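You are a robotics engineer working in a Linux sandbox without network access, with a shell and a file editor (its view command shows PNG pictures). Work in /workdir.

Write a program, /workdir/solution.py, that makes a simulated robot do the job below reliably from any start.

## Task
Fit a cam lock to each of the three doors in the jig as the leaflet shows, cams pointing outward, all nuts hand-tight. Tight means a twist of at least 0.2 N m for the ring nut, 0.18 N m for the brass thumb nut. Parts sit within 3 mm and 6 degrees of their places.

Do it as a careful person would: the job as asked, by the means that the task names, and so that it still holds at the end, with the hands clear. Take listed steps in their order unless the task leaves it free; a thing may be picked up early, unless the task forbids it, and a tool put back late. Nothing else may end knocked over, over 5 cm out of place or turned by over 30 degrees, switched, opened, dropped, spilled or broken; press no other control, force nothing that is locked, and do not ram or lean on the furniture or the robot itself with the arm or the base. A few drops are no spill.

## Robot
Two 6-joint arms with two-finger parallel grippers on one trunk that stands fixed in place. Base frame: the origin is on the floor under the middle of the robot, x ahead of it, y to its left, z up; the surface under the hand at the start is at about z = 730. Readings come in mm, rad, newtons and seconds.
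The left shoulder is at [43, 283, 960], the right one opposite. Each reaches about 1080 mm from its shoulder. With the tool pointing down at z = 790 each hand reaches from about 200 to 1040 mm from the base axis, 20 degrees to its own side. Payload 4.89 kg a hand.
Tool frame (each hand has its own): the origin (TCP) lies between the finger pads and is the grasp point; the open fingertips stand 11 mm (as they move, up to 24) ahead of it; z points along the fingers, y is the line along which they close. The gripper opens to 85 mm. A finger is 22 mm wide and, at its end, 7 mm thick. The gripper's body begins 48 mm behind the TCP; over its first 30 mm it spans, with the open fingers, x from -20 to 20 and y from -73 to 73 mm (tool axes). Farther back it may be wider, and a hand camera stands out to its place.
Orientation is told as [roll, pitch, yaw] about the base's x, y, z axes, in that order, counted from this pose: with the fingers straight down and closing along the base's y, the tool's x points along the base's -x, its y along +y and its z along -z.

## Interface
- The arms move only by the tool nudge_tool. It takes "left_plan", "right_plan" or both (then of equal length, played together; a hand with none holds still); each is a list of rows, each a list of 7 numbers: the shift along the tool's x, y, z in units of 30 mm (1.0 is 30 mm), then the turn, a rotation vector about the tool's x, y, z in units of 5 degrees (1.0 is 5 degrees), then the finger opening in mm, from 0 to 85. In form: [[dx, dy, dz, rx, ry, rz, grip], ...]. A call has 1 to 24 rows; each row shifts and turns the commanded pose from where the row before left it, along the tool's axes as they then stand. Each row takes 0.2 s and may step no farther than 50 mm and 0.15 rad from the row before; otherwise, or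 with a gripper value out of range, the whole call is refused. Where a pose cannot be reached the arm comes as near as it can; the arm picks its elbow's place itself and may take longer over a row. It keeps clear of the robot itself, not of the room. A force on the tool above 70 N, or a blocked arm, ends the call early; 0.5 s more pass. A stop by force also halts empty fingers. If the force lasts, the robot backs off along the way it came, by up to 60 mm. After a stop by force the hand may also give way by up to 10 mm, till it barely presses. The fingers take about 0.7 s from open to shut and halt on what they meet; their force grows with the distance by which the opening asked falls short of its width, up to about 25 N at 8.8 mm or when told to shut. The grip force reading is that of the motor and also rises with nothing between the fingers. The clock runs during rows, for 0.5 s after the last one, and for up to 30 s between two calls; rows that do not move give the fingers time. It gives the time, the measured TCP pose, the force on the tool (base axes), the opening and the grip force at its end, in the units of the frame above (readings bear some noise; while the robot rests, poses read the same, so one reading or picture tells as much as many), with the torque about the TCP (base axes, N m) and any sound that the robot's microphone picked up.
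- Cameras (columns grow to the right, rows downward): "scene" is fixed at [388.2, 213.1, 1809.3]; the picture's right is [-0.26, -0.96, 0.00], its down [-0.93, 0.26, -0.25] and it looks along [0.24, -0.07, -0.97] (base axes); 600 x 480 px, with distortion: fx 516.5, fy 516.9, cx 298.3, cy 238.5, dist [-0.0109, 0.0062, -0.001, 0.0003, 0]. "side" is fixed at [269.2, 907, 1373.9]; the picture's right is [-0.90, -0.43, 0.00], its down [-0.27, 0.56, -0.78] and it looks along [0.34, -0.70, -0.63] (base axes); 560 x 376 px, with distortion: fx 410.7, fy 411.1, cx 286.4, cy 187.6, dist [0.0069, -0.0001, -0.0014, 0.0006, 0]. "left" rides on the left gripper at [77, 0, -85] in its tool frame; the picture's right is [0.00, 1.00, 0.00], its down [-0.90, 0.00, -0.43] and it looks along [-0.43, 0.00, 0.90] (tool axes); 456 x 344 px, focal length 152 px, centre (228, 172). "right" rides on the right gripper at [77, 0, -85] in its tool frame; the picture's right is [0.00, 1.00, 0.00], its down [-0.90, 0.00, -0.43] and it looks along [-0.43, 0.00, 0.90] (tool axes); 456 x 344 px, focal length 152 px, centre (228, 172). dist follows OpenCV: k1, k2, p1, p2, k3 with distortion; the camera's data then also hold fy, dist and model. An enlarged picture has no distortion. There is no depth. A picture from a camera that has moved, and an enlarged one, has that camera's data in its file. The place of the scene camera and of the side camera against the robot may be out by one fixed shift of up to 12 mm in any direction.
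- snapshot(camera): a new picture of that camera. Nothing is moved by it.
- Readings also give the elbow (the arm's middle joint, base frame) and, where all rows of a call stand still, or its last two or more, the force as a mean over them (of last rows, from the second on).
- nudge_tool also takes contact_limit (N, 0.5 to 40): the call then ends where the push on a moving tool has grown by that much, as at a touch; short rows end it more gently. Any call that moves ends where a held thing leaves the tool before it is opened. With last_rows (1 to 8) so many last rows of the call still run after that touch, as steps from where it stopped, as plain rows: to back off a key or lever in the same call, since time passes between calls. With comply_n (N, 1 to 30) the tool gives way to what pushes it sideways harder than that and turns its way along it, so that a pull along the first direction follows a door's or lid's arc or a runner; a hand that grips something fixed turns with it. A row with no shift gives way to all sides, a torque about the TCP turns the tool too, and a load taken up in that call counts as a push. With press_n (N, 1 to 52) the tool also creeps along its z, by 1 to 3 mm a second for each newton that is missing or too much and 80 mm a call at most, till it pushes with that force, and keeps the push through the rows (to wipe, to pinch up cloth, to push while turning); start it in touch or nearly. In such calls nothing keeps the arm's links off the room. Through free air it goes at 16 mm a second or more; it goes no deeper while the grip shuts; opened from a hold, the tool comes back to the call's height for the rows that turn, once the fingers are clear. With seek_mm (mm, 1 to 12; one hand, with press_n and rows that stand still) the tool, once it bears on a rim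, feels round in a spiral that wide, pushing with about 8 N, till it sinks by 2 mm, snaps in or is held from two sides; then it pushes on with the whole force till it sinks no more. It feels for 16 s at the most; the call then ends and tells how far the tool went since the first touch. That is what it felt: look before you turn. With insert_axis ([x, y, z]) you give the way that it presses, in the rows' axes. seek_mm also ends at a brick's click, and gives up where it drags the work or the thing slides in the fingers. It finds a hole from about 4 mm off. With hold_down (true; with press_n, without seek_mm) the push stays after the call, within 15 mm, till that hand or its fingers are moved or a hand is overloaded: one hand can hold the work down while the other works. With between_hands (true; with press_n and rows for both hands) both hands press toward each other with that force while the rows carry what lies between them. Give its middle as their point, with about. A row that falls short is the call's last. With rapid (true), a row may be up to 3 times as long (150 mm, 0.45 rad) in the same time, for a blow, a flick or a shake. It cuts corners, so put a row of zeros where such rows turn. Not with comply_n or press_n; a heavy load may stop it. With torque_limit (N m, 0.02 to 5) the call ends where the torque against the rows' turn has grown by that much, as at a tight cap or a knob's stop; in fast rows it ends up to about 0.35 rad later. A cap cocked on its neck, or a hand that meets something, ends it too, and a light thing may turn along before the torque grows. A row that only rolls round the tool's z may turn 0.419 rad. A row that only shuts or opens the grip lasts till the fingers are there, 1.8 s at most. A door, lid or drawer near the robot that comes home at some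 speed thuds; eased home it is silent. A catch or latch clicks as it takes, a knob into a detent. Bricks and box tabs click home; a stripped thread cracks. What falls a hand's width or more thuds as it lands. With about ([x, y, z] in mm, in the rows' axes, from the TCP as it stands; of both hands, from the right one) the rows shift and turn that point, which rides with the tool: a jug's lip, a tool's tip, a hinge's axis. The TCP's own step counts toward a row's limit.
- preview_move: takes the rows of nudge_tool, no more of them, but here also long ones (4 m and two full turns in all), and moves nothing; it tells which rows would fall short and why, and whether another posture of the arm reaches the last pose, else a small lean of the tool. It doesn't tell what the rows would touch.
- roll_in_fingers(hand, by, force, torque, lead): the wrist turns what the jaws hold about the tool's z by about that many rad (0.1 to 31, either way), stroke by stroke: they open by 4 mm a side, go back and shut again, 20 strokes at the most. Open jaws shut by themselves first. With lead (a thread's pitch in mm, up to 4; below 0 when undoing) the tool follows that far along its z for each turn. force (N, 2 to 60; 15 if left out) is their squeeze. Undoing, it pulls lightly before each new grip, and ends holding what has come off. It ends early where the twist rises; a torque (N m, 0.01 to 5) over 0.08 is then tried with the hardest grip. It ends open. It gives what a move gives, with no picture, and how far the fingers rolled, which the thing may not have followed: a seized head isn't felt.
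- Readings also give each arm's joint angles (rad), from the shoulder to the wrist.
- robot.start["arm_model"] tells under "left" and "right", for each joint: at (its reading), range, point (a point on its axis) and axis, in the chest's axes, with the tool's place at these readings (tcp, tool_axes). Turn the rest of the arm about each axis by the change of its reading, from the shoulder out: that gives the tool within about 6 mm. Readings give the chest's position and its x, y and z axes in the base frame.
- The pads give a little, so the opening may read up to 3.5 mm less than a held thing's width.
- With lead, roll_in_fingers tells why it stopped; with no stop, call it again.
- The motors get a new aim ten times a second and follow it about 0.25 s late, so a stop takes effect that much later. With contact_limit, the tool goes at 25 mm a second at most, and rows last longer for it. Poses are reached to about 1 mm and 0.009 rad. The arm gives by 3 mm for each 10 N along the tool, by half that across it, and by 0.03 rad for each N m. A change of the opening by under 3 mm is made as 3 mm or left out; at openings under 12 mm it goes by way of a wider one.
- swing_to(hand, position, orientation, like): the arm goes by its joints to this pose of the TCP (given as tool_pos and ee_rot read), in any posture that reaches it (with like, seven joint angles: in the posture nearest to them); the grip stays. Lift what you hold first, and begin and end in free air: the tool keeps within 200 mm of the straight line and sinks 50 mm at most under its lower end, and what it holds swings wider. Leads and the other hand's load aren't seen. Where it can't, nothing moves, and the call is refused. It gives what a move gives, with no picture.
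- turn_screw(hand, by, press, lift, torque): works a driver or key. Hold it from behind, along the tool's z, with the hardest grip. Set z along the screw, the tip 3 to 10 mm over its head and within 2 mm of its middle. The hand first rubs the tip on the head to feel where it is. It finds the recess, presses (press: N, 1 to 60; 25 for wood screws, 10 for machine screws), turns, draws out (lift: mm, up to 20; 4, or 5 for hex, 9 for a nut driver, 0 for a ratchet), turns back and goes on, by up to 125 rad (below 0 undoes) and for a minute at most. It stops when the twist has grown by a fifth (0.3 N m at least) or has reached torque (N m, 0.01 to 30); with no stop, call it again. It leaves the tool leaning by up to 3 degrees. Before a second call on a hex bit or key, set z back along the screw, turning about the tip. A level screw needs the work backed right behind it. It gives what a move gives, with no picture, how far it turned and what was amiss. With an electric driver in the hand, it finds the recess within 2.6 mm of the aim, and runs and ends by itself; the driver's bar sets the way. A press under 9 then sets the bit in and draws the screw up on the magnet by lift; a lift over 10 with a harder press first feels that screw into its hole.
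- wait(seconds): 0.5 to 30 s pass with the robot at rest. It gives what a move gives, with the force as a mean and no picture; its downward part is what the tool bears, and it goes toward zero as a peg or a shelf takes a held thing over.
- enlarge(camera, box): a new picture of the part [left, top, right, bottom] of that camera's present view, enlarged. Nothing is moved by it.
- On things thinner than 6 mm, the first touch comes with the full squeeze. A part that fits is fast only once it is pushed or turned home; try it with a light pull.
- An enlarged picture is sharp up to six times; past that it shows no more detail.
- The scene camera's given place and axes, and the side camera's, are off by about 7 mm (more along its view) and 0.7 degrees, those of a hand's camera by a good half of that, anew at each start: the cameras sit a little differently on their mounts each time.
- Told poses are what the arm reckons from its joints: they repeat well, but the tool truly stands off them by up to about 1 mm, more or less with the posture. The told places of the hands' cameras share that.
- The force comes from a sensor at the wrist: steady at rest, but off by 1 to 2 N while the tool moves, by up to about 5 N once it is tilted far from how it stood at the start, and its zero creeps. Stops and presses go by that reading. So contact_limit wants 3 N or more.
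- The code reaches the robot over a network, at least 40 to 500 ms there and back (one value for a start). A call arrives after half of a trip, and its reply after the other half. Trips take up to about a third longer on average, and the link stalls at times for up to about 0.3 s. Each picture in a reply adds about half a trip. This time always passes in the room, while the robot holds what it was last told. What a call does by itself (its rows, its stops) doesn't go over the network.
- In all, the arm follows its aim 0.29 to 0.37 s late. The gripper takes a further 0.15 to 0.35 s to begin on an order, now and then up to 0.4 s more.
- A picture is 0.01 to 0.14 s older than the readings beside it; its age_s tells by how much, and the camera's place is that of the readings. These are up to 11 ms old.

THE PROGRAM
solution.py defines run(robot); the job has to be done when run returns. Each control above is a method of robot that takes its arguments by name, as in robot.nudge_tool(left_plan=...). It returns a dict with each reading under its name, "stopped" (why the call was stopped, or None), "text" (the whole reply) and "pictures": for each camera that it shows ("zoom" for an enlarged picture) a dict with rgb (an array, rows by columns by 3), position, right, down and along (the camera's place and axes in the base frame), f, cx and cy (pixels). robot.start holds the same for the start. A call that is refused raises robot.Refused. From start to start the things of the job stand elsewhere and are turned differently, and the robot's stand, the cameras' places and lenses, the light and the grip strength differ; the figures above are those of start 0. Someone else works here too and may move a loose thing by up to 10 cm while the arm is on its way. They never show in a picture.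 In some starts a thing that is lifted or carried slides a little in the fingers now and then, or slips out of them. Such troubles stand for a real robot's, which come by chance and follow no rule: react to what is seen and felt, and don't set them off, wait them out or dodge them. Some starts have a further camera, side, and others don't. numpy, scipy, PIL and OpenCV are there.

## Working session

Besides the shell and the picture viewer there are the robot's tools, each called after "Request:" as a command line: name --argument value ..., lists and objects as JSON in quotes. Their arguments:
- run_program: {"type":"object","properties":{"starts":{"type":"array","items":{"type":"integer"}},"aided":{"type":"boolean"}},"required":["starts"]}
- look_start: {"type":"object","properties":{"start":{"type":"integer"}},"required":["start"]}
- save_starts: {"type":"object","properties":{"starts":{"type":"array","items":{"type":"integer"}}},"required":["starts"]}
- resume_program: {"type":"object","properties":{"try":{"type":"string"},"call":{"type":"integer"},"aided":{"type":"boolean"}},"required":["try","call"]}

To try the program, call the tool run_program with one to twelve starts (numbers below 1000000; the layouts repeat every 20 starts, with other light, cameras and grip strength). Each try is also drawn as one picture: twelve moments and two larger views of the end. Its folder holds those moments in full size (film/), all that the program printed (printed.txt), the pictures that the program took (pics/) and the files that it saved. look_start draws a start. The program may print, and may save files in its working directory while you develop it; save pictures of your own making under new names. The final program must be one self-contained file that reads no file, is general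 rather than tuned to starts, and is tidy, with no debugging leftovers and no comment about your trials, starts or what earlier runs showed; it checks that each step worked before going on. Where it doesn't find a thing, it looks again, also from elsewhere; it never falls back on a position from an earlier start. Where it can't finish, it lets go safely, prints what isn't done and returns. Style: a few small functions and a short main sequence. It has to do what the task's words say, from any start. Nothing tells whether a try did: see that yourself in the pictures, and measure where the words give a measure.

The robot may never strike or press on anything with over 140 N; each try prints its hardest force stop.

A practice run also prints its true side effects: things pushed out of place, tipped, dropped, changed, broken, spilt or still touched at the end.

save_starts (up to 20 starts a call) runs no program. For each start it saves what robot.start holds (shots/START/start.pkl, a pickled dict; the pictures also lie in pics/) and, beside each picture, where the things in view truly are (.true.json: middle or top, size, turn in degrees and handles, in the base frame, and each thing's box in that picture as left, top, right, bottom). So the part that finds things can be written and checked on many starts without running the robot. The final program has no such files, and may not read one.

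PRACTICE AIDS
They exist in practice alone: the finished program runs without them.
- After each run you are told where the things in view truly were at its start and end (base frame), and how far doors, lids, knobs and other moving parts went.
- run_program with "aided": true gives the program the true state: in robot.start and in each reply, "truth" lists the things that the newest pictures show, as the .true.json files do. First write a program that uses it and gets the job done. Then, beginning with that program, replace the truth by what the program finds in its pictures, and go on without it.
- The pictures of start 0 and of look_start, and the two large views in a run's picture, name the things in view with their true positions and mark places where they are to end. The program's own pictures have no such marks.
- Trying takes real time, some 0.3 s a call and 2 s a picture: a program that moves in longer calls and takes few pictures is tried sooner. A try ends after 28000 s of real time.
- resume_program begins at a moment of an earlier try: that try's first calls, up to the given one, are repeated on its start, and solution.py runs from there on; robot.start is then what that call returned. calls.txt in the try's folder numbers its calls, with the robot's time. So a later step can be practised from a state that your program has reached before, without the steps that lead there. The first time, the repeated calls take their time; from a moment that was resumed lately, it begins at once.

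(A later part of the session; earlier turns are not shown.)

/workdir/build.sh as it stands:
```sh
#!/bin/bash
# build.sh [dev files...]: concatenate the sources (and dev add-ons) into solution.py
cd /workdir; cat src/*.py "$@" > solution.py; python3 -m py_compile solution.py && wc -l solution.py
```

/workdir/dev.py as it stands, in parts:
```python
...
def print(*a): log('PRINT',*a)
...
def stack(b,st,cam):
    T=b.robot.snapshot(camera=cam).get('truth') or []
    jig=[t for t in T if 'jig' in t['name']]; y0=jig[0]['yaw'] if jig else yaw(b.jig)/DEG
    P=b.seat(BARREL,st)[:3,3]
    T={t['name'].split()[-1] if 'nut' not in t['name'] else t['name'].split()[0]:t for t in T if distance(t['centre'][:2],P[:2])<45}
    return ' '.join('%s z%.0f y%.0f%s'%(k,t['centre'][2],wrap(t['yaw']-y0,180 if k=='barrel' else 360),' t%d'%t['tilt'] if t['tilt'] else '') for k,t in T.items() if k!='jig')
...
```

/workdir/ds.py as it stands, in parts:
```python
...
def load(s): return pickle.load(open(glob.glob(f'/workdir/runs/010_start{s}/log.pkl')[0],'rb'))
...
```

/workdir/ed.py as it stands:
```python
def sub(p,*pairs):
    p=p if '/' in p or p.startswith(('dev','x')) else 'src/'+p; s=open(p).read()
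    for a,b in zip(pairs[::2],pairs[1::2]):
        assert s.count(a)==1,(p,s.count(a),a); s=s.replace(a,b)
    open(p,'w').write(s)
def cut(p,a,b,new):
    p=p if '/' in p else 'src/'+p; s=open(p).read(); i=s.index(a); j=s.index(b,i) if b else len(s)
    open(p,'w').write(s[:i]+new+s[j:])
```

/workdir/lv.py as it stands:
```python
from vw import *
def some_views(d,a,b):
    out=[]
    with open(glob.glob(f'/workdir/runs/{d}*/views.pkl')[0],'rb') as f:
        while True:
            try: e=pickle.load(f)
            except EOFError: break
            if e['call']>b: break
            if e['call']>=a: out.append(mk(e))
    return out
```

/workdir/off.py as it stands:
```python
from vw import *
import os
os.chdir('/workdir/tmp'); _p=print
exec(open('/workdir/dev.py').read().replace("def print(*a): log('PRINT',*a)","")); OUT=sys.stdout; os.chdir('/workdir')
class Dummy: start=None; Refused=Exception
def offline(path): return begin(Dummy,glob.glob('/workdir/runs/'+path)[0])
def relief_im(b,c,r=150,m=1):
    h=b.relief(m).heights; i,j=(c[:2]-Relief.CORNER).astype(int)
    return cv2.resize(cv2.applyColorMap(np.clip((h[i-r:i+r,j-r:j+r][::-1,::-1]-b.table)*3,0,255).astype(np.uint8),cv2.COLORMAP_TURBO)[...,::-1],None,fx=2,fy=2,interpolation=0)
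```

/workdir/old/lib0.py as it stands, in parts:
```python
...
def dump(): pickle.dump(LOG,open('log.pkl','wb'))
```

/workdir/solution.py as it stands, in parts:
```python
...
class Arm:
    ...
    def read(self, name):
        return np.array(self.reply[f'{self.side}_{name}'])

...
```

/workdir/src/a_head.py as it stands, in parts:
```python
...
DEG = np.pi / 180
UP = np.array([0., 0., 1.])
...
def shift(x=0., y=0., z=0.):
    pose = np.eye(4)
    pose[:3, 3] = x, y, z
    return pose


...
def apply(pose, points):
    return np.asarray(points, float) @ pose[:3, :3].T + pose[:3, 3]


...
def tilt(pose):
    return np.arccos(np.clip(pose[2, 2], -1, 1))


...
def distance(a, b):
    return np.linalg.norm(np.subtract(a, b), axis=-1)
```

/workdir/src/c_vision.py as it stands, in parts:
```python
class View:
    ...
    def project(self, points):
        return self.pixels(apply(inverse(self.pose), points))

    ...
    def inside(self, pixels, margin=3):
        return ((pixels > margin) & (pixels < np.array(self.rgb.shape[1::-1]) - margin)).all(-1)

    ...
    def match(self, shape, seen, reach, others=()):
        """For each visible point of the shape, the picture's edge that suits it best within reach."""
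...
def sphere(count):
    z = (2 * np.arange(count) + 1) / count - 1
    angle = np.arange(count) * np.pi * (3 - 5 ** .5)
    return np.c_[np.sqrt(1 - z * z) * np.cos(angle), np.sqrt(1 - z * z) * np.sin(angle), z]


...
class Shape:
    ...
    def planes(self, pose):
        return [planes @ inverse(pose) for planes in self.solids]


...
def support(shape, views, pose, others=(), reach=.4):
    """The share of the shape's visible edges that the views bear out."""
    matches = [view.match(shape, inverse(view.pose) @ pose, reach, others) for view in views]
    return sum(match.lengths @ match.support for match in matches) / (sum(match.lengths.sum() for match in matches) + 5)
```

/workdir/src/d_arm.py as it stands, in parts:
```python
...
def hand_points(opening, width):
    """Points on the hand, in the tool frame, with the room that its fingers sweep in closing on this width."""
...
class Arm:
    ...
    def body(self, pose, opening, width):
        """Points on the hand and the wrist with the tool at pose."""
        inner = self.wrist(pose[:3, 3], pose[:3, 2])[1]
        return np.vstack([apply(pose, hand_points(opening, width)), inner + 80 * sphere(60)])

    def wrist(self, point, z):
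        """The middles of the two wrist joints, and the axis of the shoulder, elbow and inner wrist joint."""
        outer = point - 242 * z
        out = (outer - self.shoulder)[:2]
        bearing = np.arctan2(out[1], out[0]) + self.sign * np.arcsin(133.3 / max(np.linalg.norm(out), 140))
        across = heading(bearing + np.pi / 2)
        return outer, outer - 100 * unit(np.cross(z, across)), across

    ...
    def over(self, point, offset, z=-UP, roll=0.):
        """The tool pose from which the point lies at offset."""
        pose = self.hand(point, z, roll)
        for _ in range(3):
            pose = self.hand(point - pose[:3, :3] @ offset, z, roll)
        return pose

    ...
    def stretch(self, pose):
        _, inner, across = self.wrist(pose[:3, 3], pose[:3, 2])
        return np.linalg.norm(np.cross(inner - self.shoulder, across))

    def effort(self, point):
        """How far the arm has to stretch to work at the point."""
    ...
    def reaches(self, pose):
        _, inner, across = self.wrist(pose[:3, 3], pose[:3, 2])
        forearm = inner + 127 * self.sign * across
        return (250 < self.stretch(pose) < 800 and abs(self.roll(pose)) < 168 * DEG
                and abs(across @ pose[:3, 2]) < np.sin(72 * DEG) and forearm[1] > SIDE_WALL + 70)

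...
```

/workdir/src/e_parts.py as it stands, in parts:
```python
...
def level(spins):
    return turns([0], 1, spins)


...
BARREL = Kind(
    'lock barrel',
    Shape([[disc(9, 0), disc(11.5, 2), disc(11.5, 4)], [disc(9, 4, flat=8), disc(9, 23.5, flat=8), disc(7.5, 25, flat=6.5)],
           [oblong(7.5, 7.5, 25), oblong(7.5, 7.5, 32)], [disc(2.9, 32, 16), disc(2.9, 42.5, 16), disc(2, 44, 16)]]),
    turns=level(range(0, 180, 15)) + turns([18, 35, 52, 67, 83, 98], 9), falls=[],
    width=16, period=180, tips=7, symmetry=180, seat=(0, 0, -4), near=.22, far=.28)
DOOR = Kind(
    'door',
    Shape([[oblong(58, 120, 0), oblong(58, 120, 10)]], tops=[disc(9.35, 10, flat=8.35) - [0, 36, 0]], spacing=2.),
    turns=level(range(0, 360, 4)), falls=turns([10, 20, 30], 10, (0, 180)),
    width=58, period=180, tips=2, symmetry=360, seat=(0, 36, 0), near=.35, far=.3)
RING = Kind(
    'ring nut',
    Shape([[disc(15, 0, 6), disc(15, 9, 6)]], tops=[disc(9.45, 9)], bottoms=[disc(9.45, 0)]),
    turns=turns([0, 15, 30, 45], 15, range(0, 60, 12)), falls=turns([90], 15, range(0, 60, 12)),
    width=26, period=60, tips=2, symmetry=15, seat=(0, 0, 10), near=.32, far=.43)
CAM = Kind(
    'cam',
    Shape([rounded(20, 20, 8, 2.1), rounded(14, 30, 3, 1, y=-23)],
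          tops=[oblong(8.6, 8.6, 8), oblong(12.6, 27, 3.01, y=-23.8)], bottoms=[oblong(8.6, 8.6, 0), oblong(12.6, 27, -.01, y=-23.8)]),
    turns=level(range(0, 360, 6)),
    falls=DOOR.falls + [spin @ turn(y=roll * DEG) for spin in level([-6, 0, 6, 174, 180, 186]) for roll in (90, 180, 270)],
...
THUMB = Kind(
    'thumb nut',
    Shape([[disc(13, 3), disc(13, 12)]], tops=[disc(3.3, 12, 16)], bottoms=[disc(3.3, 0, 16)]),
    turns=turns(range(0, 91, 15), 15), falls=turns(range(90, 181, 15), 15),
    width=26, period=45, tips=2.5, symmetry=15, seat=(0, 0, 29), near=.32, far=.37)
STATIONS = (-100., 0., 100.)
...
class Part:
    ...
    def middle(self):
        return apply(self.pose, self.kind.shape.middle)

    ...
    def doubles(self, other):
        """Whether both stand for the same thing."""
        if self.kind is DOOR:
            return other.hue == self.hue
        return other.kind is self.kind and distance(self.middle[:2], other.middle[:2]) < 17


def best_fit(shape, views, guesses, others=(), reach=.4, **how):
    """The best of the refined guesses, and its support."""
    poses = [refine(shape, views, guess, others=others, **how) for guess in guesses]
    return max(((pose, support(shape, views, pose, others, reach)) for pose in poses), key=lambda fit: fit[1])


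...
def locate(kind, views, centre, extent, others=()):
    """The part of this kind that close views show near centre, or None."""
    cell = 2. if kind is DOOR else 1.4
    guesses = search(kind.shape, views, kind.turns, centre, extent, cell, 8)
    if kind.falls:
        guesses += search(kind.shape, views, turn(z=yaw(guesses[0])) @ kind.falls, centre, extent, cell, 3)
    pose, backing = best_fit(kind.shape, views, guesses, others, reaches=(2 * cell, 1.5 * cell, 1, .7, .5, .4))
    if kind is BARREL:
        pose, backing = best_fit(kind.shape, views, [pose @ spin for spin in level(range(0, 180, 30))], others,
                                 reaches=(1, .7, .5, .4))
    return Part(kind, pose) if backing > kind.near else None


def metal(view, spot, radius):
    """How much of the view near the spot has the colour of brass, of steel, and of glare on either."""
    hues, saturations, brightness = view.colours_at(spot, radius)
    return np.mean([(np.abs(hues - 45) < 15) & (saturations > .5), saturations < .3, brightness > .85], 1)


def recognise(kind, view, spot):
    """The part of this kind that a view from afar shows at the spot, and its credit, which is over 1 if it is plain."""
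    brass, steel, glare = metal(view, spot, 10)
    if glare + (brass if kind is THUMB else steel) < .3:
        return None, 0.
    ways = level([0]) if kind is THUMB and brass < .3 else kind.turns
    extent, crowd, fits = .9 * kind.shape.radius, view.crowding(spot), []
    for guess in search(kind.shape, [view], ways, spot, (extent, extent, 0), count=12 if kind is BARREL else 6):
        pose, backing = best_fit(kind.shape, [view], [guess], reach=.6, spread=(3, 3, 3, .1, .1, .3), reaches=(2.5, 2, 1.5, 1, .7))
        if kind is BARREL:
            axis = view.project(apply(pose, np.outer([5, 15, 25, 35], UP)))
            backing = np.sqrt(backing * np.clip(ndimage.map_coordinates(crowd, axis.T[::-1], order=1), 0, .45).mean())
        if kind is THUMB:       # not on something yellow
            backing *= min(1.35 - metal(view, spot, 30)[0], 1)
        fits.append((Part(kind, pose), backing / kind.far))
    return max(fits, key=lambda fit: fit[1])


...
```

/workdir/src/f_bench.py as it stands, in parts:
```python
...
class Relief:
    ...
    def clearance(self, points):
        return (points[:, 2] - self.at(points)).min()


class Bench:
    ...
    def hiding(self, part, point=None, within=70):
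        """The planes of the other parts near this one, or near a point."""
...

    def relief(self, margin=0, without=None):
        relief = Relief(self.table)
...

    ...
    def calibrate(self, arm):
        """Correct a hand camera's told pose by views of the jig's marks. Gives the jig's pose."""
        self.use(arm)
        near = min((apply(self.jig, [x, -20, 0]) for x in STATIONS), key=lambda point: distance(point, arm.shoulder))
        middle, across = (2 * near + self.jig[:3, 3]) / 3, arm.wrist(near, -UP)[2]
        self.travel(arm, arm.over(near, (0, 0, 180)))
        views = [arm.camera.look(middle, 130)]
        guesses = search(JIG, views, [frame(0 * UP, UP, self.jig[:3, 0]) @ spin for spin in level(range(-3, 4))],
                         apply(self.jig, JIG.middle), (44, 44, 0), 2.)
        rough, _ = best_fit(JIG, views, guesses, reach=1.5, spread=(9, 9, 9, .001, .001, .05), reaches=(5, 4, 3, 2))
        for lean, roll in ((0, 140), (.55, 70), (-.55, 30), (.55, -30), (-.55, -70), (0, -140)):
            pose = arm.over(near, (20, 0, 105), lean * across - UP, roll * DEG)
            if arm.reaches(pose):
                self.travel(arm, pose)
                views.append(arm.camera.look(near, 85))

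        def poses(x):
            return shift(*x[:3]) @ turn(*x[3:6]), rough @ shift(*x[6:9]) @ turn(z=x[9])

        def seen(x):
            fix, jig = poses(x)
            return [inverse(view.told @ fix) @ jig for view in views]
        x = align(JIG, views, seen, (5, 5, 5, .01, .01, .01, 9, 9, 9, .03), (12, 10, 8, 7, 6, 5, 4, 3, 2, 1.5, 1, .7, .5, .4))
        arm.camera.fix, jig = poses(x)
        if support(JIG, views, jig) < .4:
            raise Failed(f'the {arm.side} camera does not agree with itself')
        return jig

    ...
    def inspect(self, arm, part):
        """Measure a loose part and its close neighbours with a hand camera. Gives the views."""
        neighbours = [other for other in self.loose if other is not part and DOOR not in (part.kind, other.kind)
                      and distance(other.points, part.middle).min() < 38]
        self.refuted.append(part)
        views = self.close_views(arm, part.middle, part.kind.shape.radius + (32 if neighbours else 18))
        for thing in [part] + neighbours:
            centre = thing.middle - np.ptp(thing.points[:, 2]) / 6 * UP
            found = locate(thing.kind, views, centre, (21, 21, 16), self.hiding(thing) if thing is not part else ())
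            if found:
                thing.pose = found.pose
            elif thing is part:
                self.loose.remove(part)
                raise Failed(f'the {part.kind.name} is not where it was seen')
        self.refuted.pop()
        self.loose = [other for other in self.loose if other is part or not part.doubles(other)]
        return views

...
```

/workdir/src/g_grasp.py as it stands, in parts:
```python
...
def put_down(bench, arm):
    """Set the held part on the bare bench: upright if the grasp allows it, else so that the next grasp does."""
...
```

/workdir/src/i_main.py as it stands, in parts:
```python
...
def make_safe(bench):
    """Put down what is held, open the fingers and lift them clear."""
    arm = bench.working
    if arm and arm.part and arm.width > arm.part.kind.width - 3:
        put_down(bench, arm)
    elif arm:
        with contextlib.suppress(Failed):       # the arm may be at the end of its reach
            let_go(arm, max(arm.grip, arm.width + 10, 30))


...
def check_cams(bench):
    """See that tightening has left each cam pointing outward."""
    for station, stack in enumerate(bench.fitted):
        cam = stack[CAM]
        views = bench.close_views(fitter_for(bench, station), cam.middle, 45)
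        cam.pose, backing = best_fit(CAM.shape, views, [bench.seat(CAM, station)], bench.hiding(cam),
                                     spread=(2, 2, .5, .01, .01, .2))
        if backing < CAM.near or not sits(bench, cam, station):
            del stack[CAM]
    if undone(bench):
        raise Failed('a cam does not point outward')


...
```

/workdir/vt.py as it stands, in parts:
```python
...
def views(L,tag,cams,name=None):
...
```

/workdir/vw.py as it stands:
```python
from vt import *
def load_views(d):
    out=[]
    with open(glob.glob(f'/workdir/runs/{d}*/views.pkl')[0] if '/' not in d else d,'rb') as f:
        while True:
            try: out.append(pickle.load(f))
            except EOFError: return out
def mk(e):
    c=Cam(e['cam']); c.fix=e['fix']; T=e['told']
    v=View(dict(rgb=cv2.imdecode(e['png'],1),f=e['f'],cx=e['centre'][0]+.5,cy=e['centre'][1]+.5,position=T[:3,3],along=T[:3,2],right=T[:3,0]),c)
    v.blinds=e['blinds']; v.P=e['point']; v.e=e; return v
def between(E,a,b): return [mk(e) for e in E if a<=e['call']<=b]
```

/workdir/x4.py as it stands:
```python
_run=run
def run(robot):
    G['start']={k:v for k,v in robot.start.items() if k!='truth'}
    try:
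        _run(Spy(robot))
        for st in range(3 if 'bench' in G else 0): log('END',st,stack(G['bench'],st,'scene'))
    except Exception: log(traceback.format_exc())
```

View /workdir/runs/030_start143/film.png

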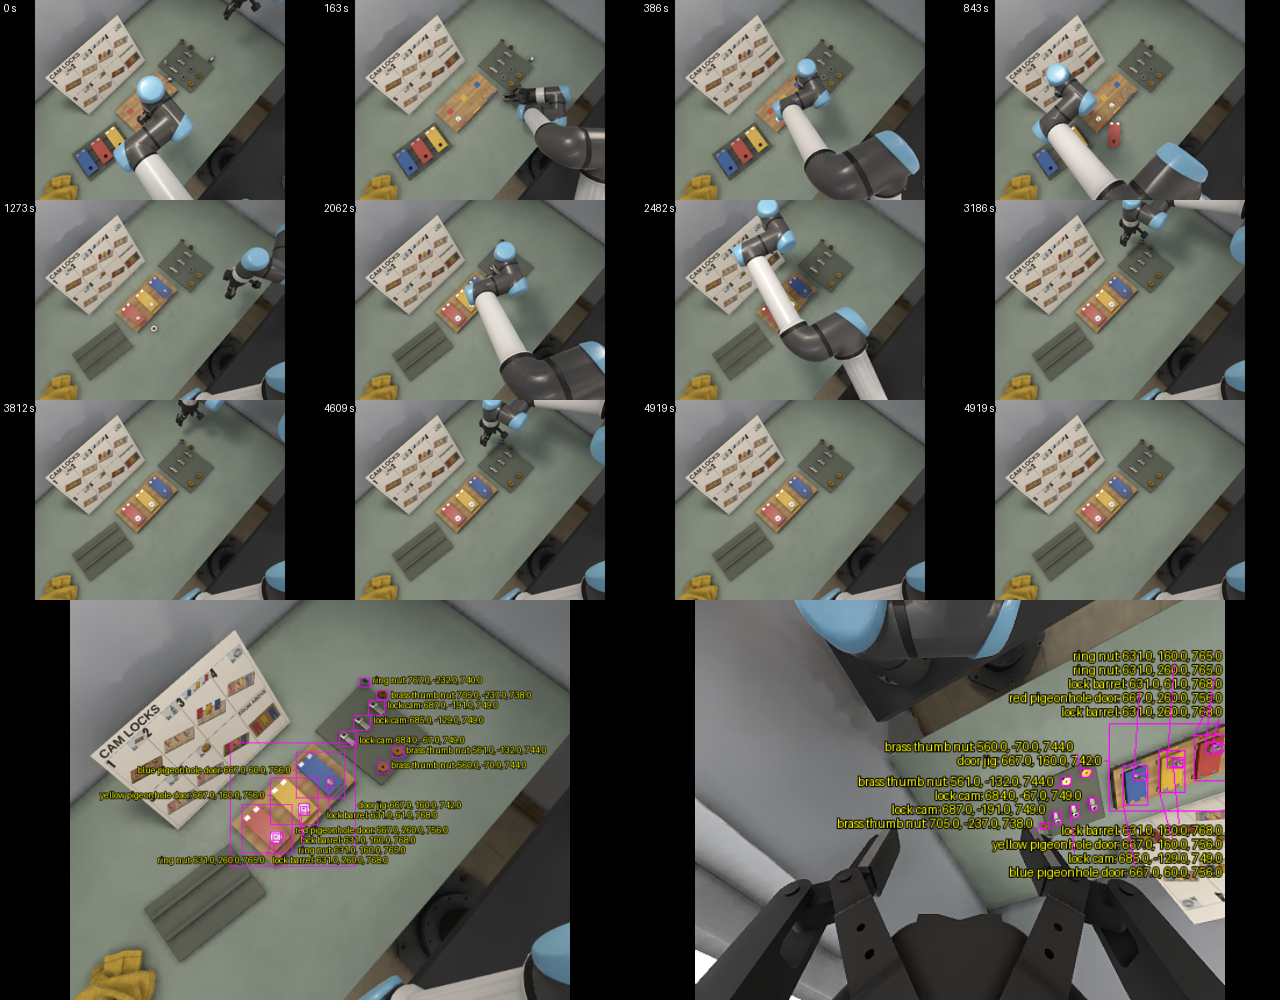

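```bash
cd /workdir && cat > t56.py <<'E'
# all logged close looks: joint score, score with a slack for each view, colours
from lv import *
import re
KINDS={k.name:k for k in (BARREL,DOOR,RING,CAM,THUMB)}
TN={'lock barrel':'barrel','door':'pigeon'}
def groups(d):
    with open(d+'/views.pkl','rb') as f:
        cur=[]
        while True:
            try: e=pickle.load(f)
            except EOFError: break
            if e['by']!='close_views': continue
            if cur and (distance(cur[0]['point'],e['point'])>.01 or e['call']-cur[-1]['call']>4 or len(cur)==3): yield cur; cur=[]
            cur.append(e)
        if cur: yield cur
out=[]; rng=np.random.default_rng(0)
for d in sorted(glob.glob('runs/029_*')+glob.glob('runs/030_*'))[int(sys.argv[1])::2]:
    L={}
    for l in open(d+'/out.txt'):
        m=re.match(r'(\d+) \d+ locate (lock barrel|door|ring nut|cam|thumb nut) (NONE)?.*\[([\d.]+)\]$',l)
        if m and int(m[1]) not in L: L[int(m[1])]=(KINDS[m[2]],float(m[4]),not m[3])
    S=sorted(glob.glob(d+'/state_*.pkl'),key=lambda f:int(f.split('_')[-1][:-4])); n=0
    for g in groups(d):
        c=g[-1]['call']
        if c not in L: continue
        kind,old,ok=L[c]
        if ok and old>kind.near+.1 and rng.random()>.2: continue
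        if c>1700: break
        s=pickle.load(open(([f for f in S if int(f.split('_')[-1][:-4])<=c] or S[:1])[-1],'rb')); P=g[0]['point']
        station=any(distance(apply(s['jig']@shift(x,-36,0)@shift(*kind.seat),kind.shape.middle)+6*UP,P)<.01 for x in STATIONS)
        F=[(t[0],t[1]) for st in s['fitted'] for t in st if distance(apply(t[1],KINDS[t[0]].shape.middle),P)<70] if station else []
        others=[pl for k,p in F for pl in KINDS[k].shape.planes(p)]
        V=[mk(e) for e in g]; near=kind.near; kind.near=-1
        p=locate(kind,V,P if station else P-2*UP,(8,8,12) if station else (21,21,16),others); kind.near=near
        T=[t for e in g for t in e['truth'] or [] if TN.get(kind.name,kind.name) in t['name']]
        err=min([distance(t['centre'],p.middle) for t in T],default=999); dist=min([distance(t['centre'],P) for t in T],default=999)
        out.append(dict(d=d,call=c,kind=kind.name,old=old,station=station,F=F,pose=p.pose,err=err,dist=dist,views=[{k:v for k,v in e.items() if k!='truth'} for e in g]))
    print(d,len(out),flush=True)
pickle.dump(out,open('tmp/looks%s.pkl'%sys.argv[1],'wb'))
E
(OMP_NUM_THREADS=1 python3 t56.py 0 > tmp/t56_0.txt 2>&1 & OMP_NUM_THREADS=1 python3 t56.py 1 > tmp/t56_1.txt 2>&1; wait); tail -n 3 tmp/t56_*.txt; ls -la tmp/looks*
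```

```text
==> tmp/t56_0.txt <==
runs/030_start143 221
runs/030_start146 243
runs/030_start155 253

==> tmp/t56_1.txt <==
runs/030_start144 161
runs/030_start149 168
runs/030_start156 176
-rw-r--r-- 1 agent agent 155110666 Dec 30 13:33 tmp/looks0.pkl
-rw-r--r-- 1 agent agent 103474752 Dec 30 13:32 tmp/looks1.pkl
```

```bash
cd /workdir && cat > t57.py <<'E'
from lv import *
KINDS={k.name:k for k in (BARREL,DOOR,RING,CAM,THUMB)}
R=[]
for r in pickle.load(open('tmp/looks%s.pkl'%sys.argv[1],'rb')):
    kind=KINDS[r['kind']]; V=[mk(e) for e in r.pop('views')]; pose=r['pose']
    others=[pl for k,p in r['F'] for pl in KINDS[k].shape.planes(p)]
    r['joint']=support(kind.shape,V,pose,others)
    r['each']=[best_fit(kind.shape,[v],[pose],others,spread=(.3,.3,.3,.001,.001,.001),reaches=(1,.7,.5,.4))[1] for v in V]
    r['wide']=support(kind.shape,V,pose,others,.8)
    mid=apply(pose,kind.shape.middle)
    r['metal']=np.mean([metal(v,mid,10) if v.inside(v.project(mid)) else [0,0,0] for v in V],0); r['tilt']=tilt(pose)/DEG
    R.append(r)
pickle.dump(R,open('tmp/feat%s.pkl'%sys.argv[1],'wb'))
E
cat > t58.py <<'E'
import pickle,numpy as np
np.set_printoptions(precision=2,suppress=True,linewidth=200)
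R=sum([pickle.load(open('tmp/feat%d.pkl'%k,'rb')) for k in (0,1)],[])
for kind in ('lock barrel','door','ring nut','cam','thumb nut'):
    lim=8 if kind=='door' else 4
    P=[r for r in R if r['kind']==kind and r['err']<lim]; N=[r for r in R if r['kind']==kind and r['err']>=lim]
    print(kind,len(P),len(N))
    for name,f in (('joint',lambda r:r['joint']),('wide',lambda r:r['wide']),('mean',lambda r:np.mean(r['each'])),('min',lambda r:np.min(r['each']))):
        print('  %-6s true'%name,np.sort([f(r) for r in P])[:7],'false',np.sort([f(r) for r in N])[::-1][:7])
    for r in sorted(N,key=lambda r:-np.mean(r['each']))[:4]: print('     F',r['d'][5:],r['call'],r['station'],'err %.0f dist %.0f tilt %.0f'%(r['err'],r['dist'],r['tilt']),np.array(r['each']),r['metal'])
    for r in sorted(P,key=lambda r:np.mean(r['each']))[:3]: print('     T',r['d'][5:],r['call'],r['station'],'err %.0f dist %.0f tilt %.0f'%(r['err'],r['dist'],r['tilt']),np.array(r['each']),r['metal'])
E
(OMP_NUM_THREADS=1 python3 t57.py 0 & OMP_NUM_THREADS=1 python3 t57.py 1; wait); python3 t58.py
```

```text
lock barrel 91 68
  joint  true [0.19 0.22 0.26 0.27 0.27 0.27 0.27] false [0.19 0.19 0.19 0.19 0.18 0.18 0.18]
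  wide   true [0.29 0.3  0.35 0.35 0.37 0.37 0.37] false [0.27 0.26 0.26 0.26 0.25 0.25 0.25]
  mean   true [0.2  0.22 0.26 0.28 0.29 0.3  0.3 ] false [0.19 0.19 0.19 0.19 0.19 0.18 0.18]
  min    true [0.15 0.16 0.17 0.18 0.2  0.21 0.22] false [0.17 0.17 0.17 0.16 0.16 0.16 0.16]
     F 030_start155 140 True err 104 dist 99 tilt 32 [0.17 0.27 0.15] [0.02 0.   0.  ]
     F 030_start155 84 False err 403 dist 423 tilt 90 [0.17 0.25 0.14] [0.53 0.43 0.4 ]
     F 029_start126 120 False err 365 dist 364 tilt 82 [0.27 0.12 0.18] [0.26 0.71 0.  ]
     F 029_start129 902 True err 107 dist 100 tilt 34 [0.2  0.19 0.17] [0.02 0.   0.  ]
     T 030_start140 214 False err 4 dist 4 tilt 99 [0.25 0.17 0.17] [0.   1.   0.04]
     T 030_start140 124 False err 1 dist 9 tilt 101 [0.23 0.15 0.27] [0.   0.99 0.  ]
     T 030_start140 200 False err 3 dist 1 tilt 97 [0.31 0.21 0.26] [0.   1.   0.05]
door 35 9
  joint  true [0.38 0.43 0.44 0.45 0.45 0.48 0.49] false [0.22 0.19 0.18 0.17 0.17 0.16 0.16]
  wide   true [0.39 0.44 0.45 0.46 0.46 0.49 0.5 ] false [0.22 0.19 0.18 0.17 0.17 0.17 0.16]
  mean   true [0.39 0.5  0.52 0.52 0.53 0.54 0.56] false [0.24 0.19 0.18 0.17 0.16 0.16 0.16]
  min    true [0.36 0.41 0.44 0.46 0.49 0.5  0.51] false [0.18 0.16 0.14 0.14 0.14 0.14 0.13]
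     F 030_start146 329 True err 95 dist 100 tilt 6 [0.19 0.36 0.18] [0.   0.08 0.  ]
     F 030_start143 371 True err 155 dist 149 tilt 2 [0.14 0.22 0.22] [0.01 0.   0.  ]
     F 030_start143 599 True err 155 dist 149 tilt 3 [0.14 0.16 0.24] [0. 0. 0.]
     F 030_start137 226 True err 133 dist 128 tilt 5 [0.13 0.26 0.11] [0.03 0.   0.  ]
     T 030_start143 347 False err 6 dist 13 tilt 1 [0.36 0.41 0.39] [0. 0. 0.]
     T 029_start134 232 True err 2 dist 5 tilt 1 [0.49 0.53 0.49] [0. 0. 0.]
     T 030_start141 244 True err 1 dist 5 tilt 1 [0.46 0.55 0.54] [0. 0. 0.]
ring nut 37 28
  joint  true [0.27 0.28 0.28 0.29 0.3  0.33 0.34] false [0.32 0.28 0.26 0.24 0.23 0.23 0.23]
  wide   true [0.34 0.34 0.35 0.35 0.35 0.45 0.46] false [0.36 0.34 0.33 0.31 0.29 0.28 0.28]
  mean   true [0.29 0.29 0.3  0.31 0.4  0.45 0.56] false [0.32 0.27 0.26 0.24 0.23 0.23 0.23]
  min    true [0.16 0.16 0.17 0.17 0.19 0.21 0.33] false [0.17 0.17 0.16 0.16 0.15 0.14 0.14]
     F 030_start143 1554 False err 95 dist 102 tilt 92 [0.24 0.56 0.15] [0.   0.98 0.42]
     F 030_start143 1465 False err 107 dist 92 tilt 86 [0.56 0.11 0.13] [0.03 0.12 0.  ]
     F 030_start143 1683 False err 107 dist 92 tilt 86 [0.55 0.12 0.11] [0.02 0.12 0.  ]
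     F 030_start143 1677 False err 91 dist 108 tilt 92 [0.17 0.44 0.11] [0.01 0.18 0.04]
     T 030_start143 1540 False err 3 dist 9 tilt 25 [0.51 0.19 0.16] [0.   0.99 0.  ]
     T 030_start143 1288 False err 3 dist 9 tilt 25 [0.51 0.2  0.16] [0. 1. 0.]
     T 030_start143 1228 False err 2 dist 9 tilt 26 [0.51 0.2  0.17] [0. 1. 0.]
cam 49 34
  joint  true [0.31 0.33 0.33 0.33 0.33 0.34 0.34] false [0.39 0.39 0.36 0.36 0.36 0.36 0.35]
  wide   true [0.4  0.41 0.42 0.42 0.42 0.43 0.44] false [0.45 0.44 0.43 0.42 0.42 0.42 0.41]
  mean   true [0.32 0.33 0.34 0.35 0.38 0.38 0.39] false [0.38 0.38 0.38 0.37 0.36 0.35 0.35]
  min    true [0.24 0.24 0.28 0.28 0.29 0.29 0.3 ] false [0.33 0.33 0.32 0.31 0.3  0.29 0.28]
     F 030_start143 1521 False err 138 dist 145 tilt 82 [0.55 0.29 0.31] [0.2  0.12 0.  ]
     F 030_start143 689 False err 366 dist 382 tilt 85 [0.34 0.31 0.49] [0.14 0.21 0.  ]
     F 030_start143 1301 False err 138 dist 145 tilt 83 [0.56 0.27 0.29] [0.2  0.12 0.  ]
     F 030_start143 901 False err 142 dist 145 tilt 83 [0.55 0.28 0.29] [0.21 0.15 0.01]
     T 030_start143 648 False err 1 dist 7 tilt 3 [0.24 0.29 0.45] [0.   1.   0.29]
     T 030_start143 1514 False err 1 dist 7 tilt 3 [0.47 0.24 0.28] [0.   1.   0.35]
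     T 030_start143 1294 False err 1 dist 7 tilt 2 [0.32 0.41 0.3 ] [0.   1.   0.35]
thumb nut 60 18
  joint  true [0.29 0.3  0.31 0.32 0.32 0.32 0.32] false [0.27 0.27 0.26 0.26 0.25 0.25 0.24]
  wide   true [0.4  0.44 0.44 0.46 0.46 0.46 0.46] false [0.35 0.34 0.31 0.31 0.31 0.3  0.3 ]
  mean   true [0.39 0.43 0.43 0.45 0.46 0.46 0.47] false [0.27 0.27 0.27 0.27 0.26 0.25 0.25]
  min    true [0.15 0.19 0.25 0.31 0.33 0.35 0.36] false [0.2  0.18 0.17 0.17 0.15 0.15 0.15]
     F 030_start141 1293 False err 89 dist 100 tilt 66 [0.61 0.13 0.09] [0.57 0.33 0.11]
     F 030_start141 928 False err 44 dist 42 tilt 76 [0.51 0.16 0.15] [0.39 0.   0.  ]
     F 030_start141 1275 False err 107 dist 88 tilt 60 [0.51 0.17 0.13] [0.15 0.05 0.  ]
     F 030_start141 1299 False err 489 dist 465 tilt 112 [0.5  0.15 0.15] [0.89 0.09 0.  ]
     T 030_start141 888 True err 1 dist 6 tilt 4 [0.19 0.45 0.53] [0.67 0.21 0.41]
     T 030_start141 801 True err 1 dist 6 tilt 2 [0.66 0.46 0.15] [0.72 0.13 0.3 ]
     T 030_start141 1119 True err 0 dist 6 tilt 2 [0.35 0.53 0.42] [0.94 0.05 0.  ]
```

```bash
cd /workdir && cat > t59.py <<'E'
import pickle,numpy as np
np.set_printoptions(precision=2,suppress=True,linewidth=200)
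R=sum([pickle.load(open('tmp/feat%d.pkl'%k,'rb')) for k in (0,1)],[])
for kind in ('lock barrel','ring nut','cam','thumb nut'):
    col=lambda r:r['metal'][2]+r['metal'][0 if kind=='thumb nut' else 1]
    P=[r for r in R if r['kind']==kind and r['err']<4]; N=[r for r in R if r['kind']==kind and r['err']>=4]
    print(kind,'colour of true',np.sort([col(r) for r in P])[:8])
    for lim in (.3,.4): print('   false that pass',lim,np.sort([r['joint'] for r in N if col(r)>lim])[::-1][:8])
    G=[r for r in P if not any(s in r['d'] for s in('140','141','143','155'))]
    print('   true, good calibration',np.sort([r['joint'] for r in G])[:8])
E
python3 t59.py
```

```text
lock barrel colour of true [0.89 0.93 0.93 0.93 0.96 0.96 0.96 0.96]
   false that pass 0.3 [0.19 0.17 0.17 0.16 0.16 0.16 0.15 0.15]
   false that pass 0.4 [0.19 0.17 0.17 0.16 0.16 0.16 0.15 0.15]
   true, good calibration [0.27 0.28 0.29 0.3  0.3  0.32 0.32 0.32]
ring nut colour of true [0.99 0.99 0.99 1.   1.   1.   1.   1.  ]
   false that pass 0.3 [0.32 0.24 0.23 0.2  0.2  0.19 0.18 0.18]
   false that pass 0.4 [0.32 0.24 0.23 0.2  0.2  0.19 0.18 0.18]
   true, good calibration [0.41 0.43 0.47 0.49 0.49 0.5  0.52 0.55]
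cam colour of true [0.83 0.86 0.86 0.86 0.87 0.93 0.98 1.  ]
   false that pass 0.3 [0.34 0.33 0.32 0.29 0.28 0.27 0.25 0.24]
   false that pass 0.4 [0.34 0.33 0.32 0.29 0.27 0.25 0.24 0.24]
   true, good calibration [0.35 0.37 0.39 0.41 0.42 0.42 0.42 0.42]
thumb nut colour of true [0.75 0.93 0.94 0.94 0.94 0.94 0.94 0.94]
   false that pass 0.3 [0.27 0.27 0.26 0.26 0.24 0.22 0.21]
   false that pass 0.4 [0.27 0.26 0.26 0.24 0.21]
   true, good calibration [0.36 0.36 0.37 0.38 0.39 0.4  0.4  0.4 ]
```

```bash
cd /workdir && python3 - <<'E'
from ed import *
sub('src/f_bench.py',"""        for lean, roll in ((0, 140), (.55, 70), (-.55, 30), (.55, -30), (-.55, -70), (0, -140)):
            pose = arm.over(near, (20, 0, 105), lean * across - UP, roll * DEG)
            if arm.reaches(pose):
""","""        for roll, lean, aside in ((140, 0, 80), (140, 0, -80), (70, .55, 0), (30, -.55, 0), (0, 0, -80), (0, 0, 80),
                                  (-30, .55, 0), (-70, -.55, 0), (-140, 0, 80), (-140, 0, -80)):
            pose = arm.over(near, (20, aside, 105), lean * across - UP, roll * DEG)
            if arm.reaches(pose) and self.relief(8).clearance(arm.body(pose, 85, 85)) > 10:
""",
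"""            found = locate(thing.kind, views, centre, (21, 21, 16), self.hiding(thing) if thing is not part else ())
            if found:
""","""            found = locate(thing.kind, views, centre, (21, 21, 16), self.hiding(thing) if thing is not part else ())
            if found and not any(other.doubles(found) for stack in self.fitted for other in stack.values()):
""")
sub('src/d_arm.py',"""        inner = self.wrist(pose[:3, 3], pose[:3, 2])[1]
        return np.vstack([apply(pose, hand_points(opening, width)), inner + 80 * sphere(60)])
""","""        _, inner, across = self.wrist(pose[:3, 3], pose[:3, 2])
        housings = [inner + aside * self.sign * across + 80 * sphere(60) for aside in (0, 127)]
        return np.vstack([apply(pose, hand_points(opening, width)), *housings])
""","Points on the hand and the wrist with the tool at pose.","Points on the hand, the wrist and the forearm's end with the tool at pose.")
sub('src/i_main.py','''    """Put down what is held, open the fingers and lift them clear."""
    arm = bench.working
    if arm and arm.part and arm.width > arm.part.kind.width - 3:
        put_down(bench, arm)
    elif arm:
''','''    """Put down what is held, or else open the fingers where they are, and lift them clear."""
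    arm = bench.working
    if arm and arm.part and arm.width > arm.part.kind.width - 3:
        with contextlib.suppress(Failed):
            return put_down(bench, arm)
    if arm:
''',"if backing < CAM.near or not sits","if backing < .75 * CAM.near or not sits")
E
grep -n "hue" src/*.py | head -30
```

```text
src/c_vision.py:117:    def blobs(self, hue, within, saturation, z):
src/c_vision.py:119:        hues, saturations, _ = self.colours
src/c_vision.py:120:        mask = (np.abs(wrap(hues - hue, 360)) < within) & (saturations > saturation)
src/e_parts.py:73:    hue: float = None       # of a door
src/e_parts.py:90:            return other.hue == self.hue
src/e_parts.py:121:    hues, saturations, brightness = view.colours_at(spot, radius)
src/e_parts.py:122:    return np.mean([(np.abs(hues - 45) < 15) & (saturations > .5), saturations < .3, brightness > .85], 1)
src/f_bench.py:43:        self.jig, self.hues, self.fixtures = None, None, []
src/f_bench.py:153:                self.hues = [np.median(wrap(view.colours_at(apply(pose, [x, 22, 0]), 10)[0] - 120, 360) + 120) for x in STATIONS]
src/f_bench.py:217:        for hue in self.hues:
src/f_bench.py:218:            blobs = [blob for blob in view.blobs(hue, 7, .4, self.table + 26) if 2500 < blob[0] < 11000]
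src/f_bench.py:220:                if all(part.hue != hue for part in self.parts()):
src/f_bench.py:226:                        self.adopt(Part(DOOR, pose, hue))
src/f_bench.py:228:                        doubtful.append((1 + backing, Part(DOOR, shift(z=14) @ pose, hue)))
src/h_fit.py:15:    parts = [part for part in bench.loose if part.kind is kind and part.hue in (None, bench.hues[station])]
src/i_main.py:18:        part.hue = bench.hues[station]
```

```bash
cd /workdir && python3 - <<'E'
from ed import *
sub('src/e_parts.py','''        if self.kind is DOOR:
            return other.hue == self.hue
        return other.kind is self.kind and distance(self.middle[:2], other.middle[:2]) < 17
''','''        same_place = distance(self.middle[:2], other.middle[:2]) < 17
        return other.kind is self.kind and (same_place or self.kind is DOOR and other.hue == self.hue)
''',
'''    return Part(kind, pose) if backing > kind.near else None
''','''    part = Part(kind, pose)
    coloured = kind is DOOR or np.mean([gleam(kind, view, part.middle) for view in views]) > .5
    return part if coloured and backing > kind.near else None
''',
'''    return np.mean([(np.abs(hues - 45) < 15) & (saturations > .5), saturations < .3, brightness > .85], 1)
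''','''    return np.sum([(np.abs(hues - 45) < 15) & (saturations > .5), saturations < .3, brightness > .85], 1) / max(len(hues), 1)


def gleam(kind, view, spot):
    """How much of the view at the spot looks like the metal of this kind of part."""
    brass, steel, glare = metal(view, spot, 10)
    return glare + (brass if kind is THUMB else steel)
''',
'''    brass, steel, glare = metal(view, spot, 10)
    if glare + (brass if kind is THUMB else steel) < .3:
        return None, 0.
    ways = level([0]) if kind is THUMB and brass < .3 else kind.turns
''','''    if gleam(kind, view, spot) < .3:
        return None, 0.
    ways = level([0]) if kind is THUMB and metal(view, spot, 10)[0] < .3 else kind.turns
''')
E
cat > t60.py <<'E'
from off import *
for d in sorted(glob.glob('runs/029_*')+glob.glob('runs/030_*')):
    f=sorted(glob.glob(d+'/state_*.pkl'),key=lambda f:int(f.split('_')[-1][:-4]))[0]
    b=offline(f[5:]); R=b.relief(8); s=''
    for arm in b.arms:
        near = min((apply(b.jig, [x, -20, 0]) for x in STATIONS), key=lambda point: distance(point, arm.shoulder)); across=arm.wrist(near,-UP)[2]
        for roll, lean, aside in ((140, 0, 80), (140, 0, -80), (70, .55, 0), (30, -.55, 0), (0, 0, -80), (0, 0, 80),(-30, .55, 0), (-70, -.55, 0), (-140, 0, 80), (-140, 0, -80)):
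            pose = arm.over(near, (20, aside, 105), lean * across - UP, roll * DEG)
            s+=' %3.0f'%R.clearance(arm.body(pose,85,85)) if arm.reaches(pose) else '   x'
        s+=' |'
    _p(d[5:],s)
E
OMP_NUM_THREADS=1 python3 t60.py
```

```text
Traceback (most recent call last):
  File "/workdir/t60.py", line 11, in <module>
    _p(d[5:],s)
    ^^
NameError: name '_p' is not defined. Did you mean: 'np'?
```

```bash
cd /workdir && sed -i 's/_p(d\[5:\],s)/sys.stdout.write(d[5:]+s+"\\n")/' t60.py && OMP_NUM_THREADS=1 python3 t60.py
```

```text
029_start125  89  89  65  56  94  89  59  64  94  89 |  94  94  70  55  94  94  80  62  89  94 |
029_start126  94  94  62  61  89  94  61  77  89  94 |  94  94  60  79  94  94  54  70  94  94 |
029_start127  94  94  42  61  94  89  60  70  89  86 |  94  94  62  56  79  94  60  70  94  94 |
029_start128  94  89  61  81  94  94  56  70  89  94 |  89  94  61  57  89  94  55  63  89  89 |
029_start129  89  94  63  80  89  94  55  68  94  94 |  94  94  63  60  89  94  62  68  89  89 |
029_start130  94  94  37  61  89  89  32  66  89  89 |  89  89  66  59  77  89  60  65  77  94 |
029_start131  94  94  64  61  89  80  61  69  89  83 |  89  94  67  62  79  89  60  69  94  94 |
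029_start132  94  94  64  60  89  89  62  68  89  83 |  89  89  67  61  80  89  60  67  80  94 |
029_start133  94  94  64  61  94  80  36  69  89  88 |  94  94  66  60  79  94  60  73  79  94 |
029_start134  89  75  64  57  89  75  50  69  89  84 |  94  89  62  61  79  94  60  69  94  89 |
029_start135  89  94  64  61  94  74  52  69  89  81 |  94  94  67  61  79  89  60  70  79  94 |
029_start136  94  89  62  80  94  94  55  66  94  94 |  89  94  61  56  89  94  56  65  89  89 |
030_start137  89  89  69  56  94  89  57  64  94  89 |  94  94  58  55  94  94  80  61  89  94 |
030_start138  89  89  69  57  94  89  57  64  94  89 |  94  94  68  55  94  89  80  64  94  89 |
030_start139  94  71  64  61  94  94  61  69  89  85 |  94  94  66  54  79  94  60  70  79  94 |
030_start140  89  89  63  56  94  89  60  64  94  89 |  94  89  62  55  94  94  80  63  89  94 |
030_start141  94  94  61  81  94  89  61  85  89  94 |  89  94  61  79  89  94  55  66  94  94 |
030_start142  89  94  64  61  89  76  52  69  89  89 |  94  94  62  61  79  94  60  71  79  94 |
030_start143  94  68  42  61  94  86  61  69  89  89 |  94  94  67  60  78  94  60  68  78  94 |
030_start144  89  94  64  61  94  86  59  69  89  81 |  94  94  62  61  79  94  60  70  79  94 |
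030_start146  94  94  62  61  89  94  61  76  89  94 |  94  94  60  79  94  94  54  70  94  94 |
030_start149  89  94  63  80  89  94  55  68  94  94 |  94  94  64  60  89  94  61  68  89  89 |
030_start155  89  94  64  60  94  83  59  68  89  82 |  94  94  67  61  80  94  60  70  80  94 |
030_start156  93  89  62  80  93  93  55  66  93  93 |  89  93  61  55  89  93  56  65  89  89 |
```

```bash
cd /workdir && ./build.sh dev.py x4.py && python3 -c "import ast;ast.parse(open('solution.py').read())" && rm -f tmp/looks*.pkl && df -h /workdir | tail -1
```

```text
1656 solution.py
/dev/vda        252G   18G   64G  22% /
```

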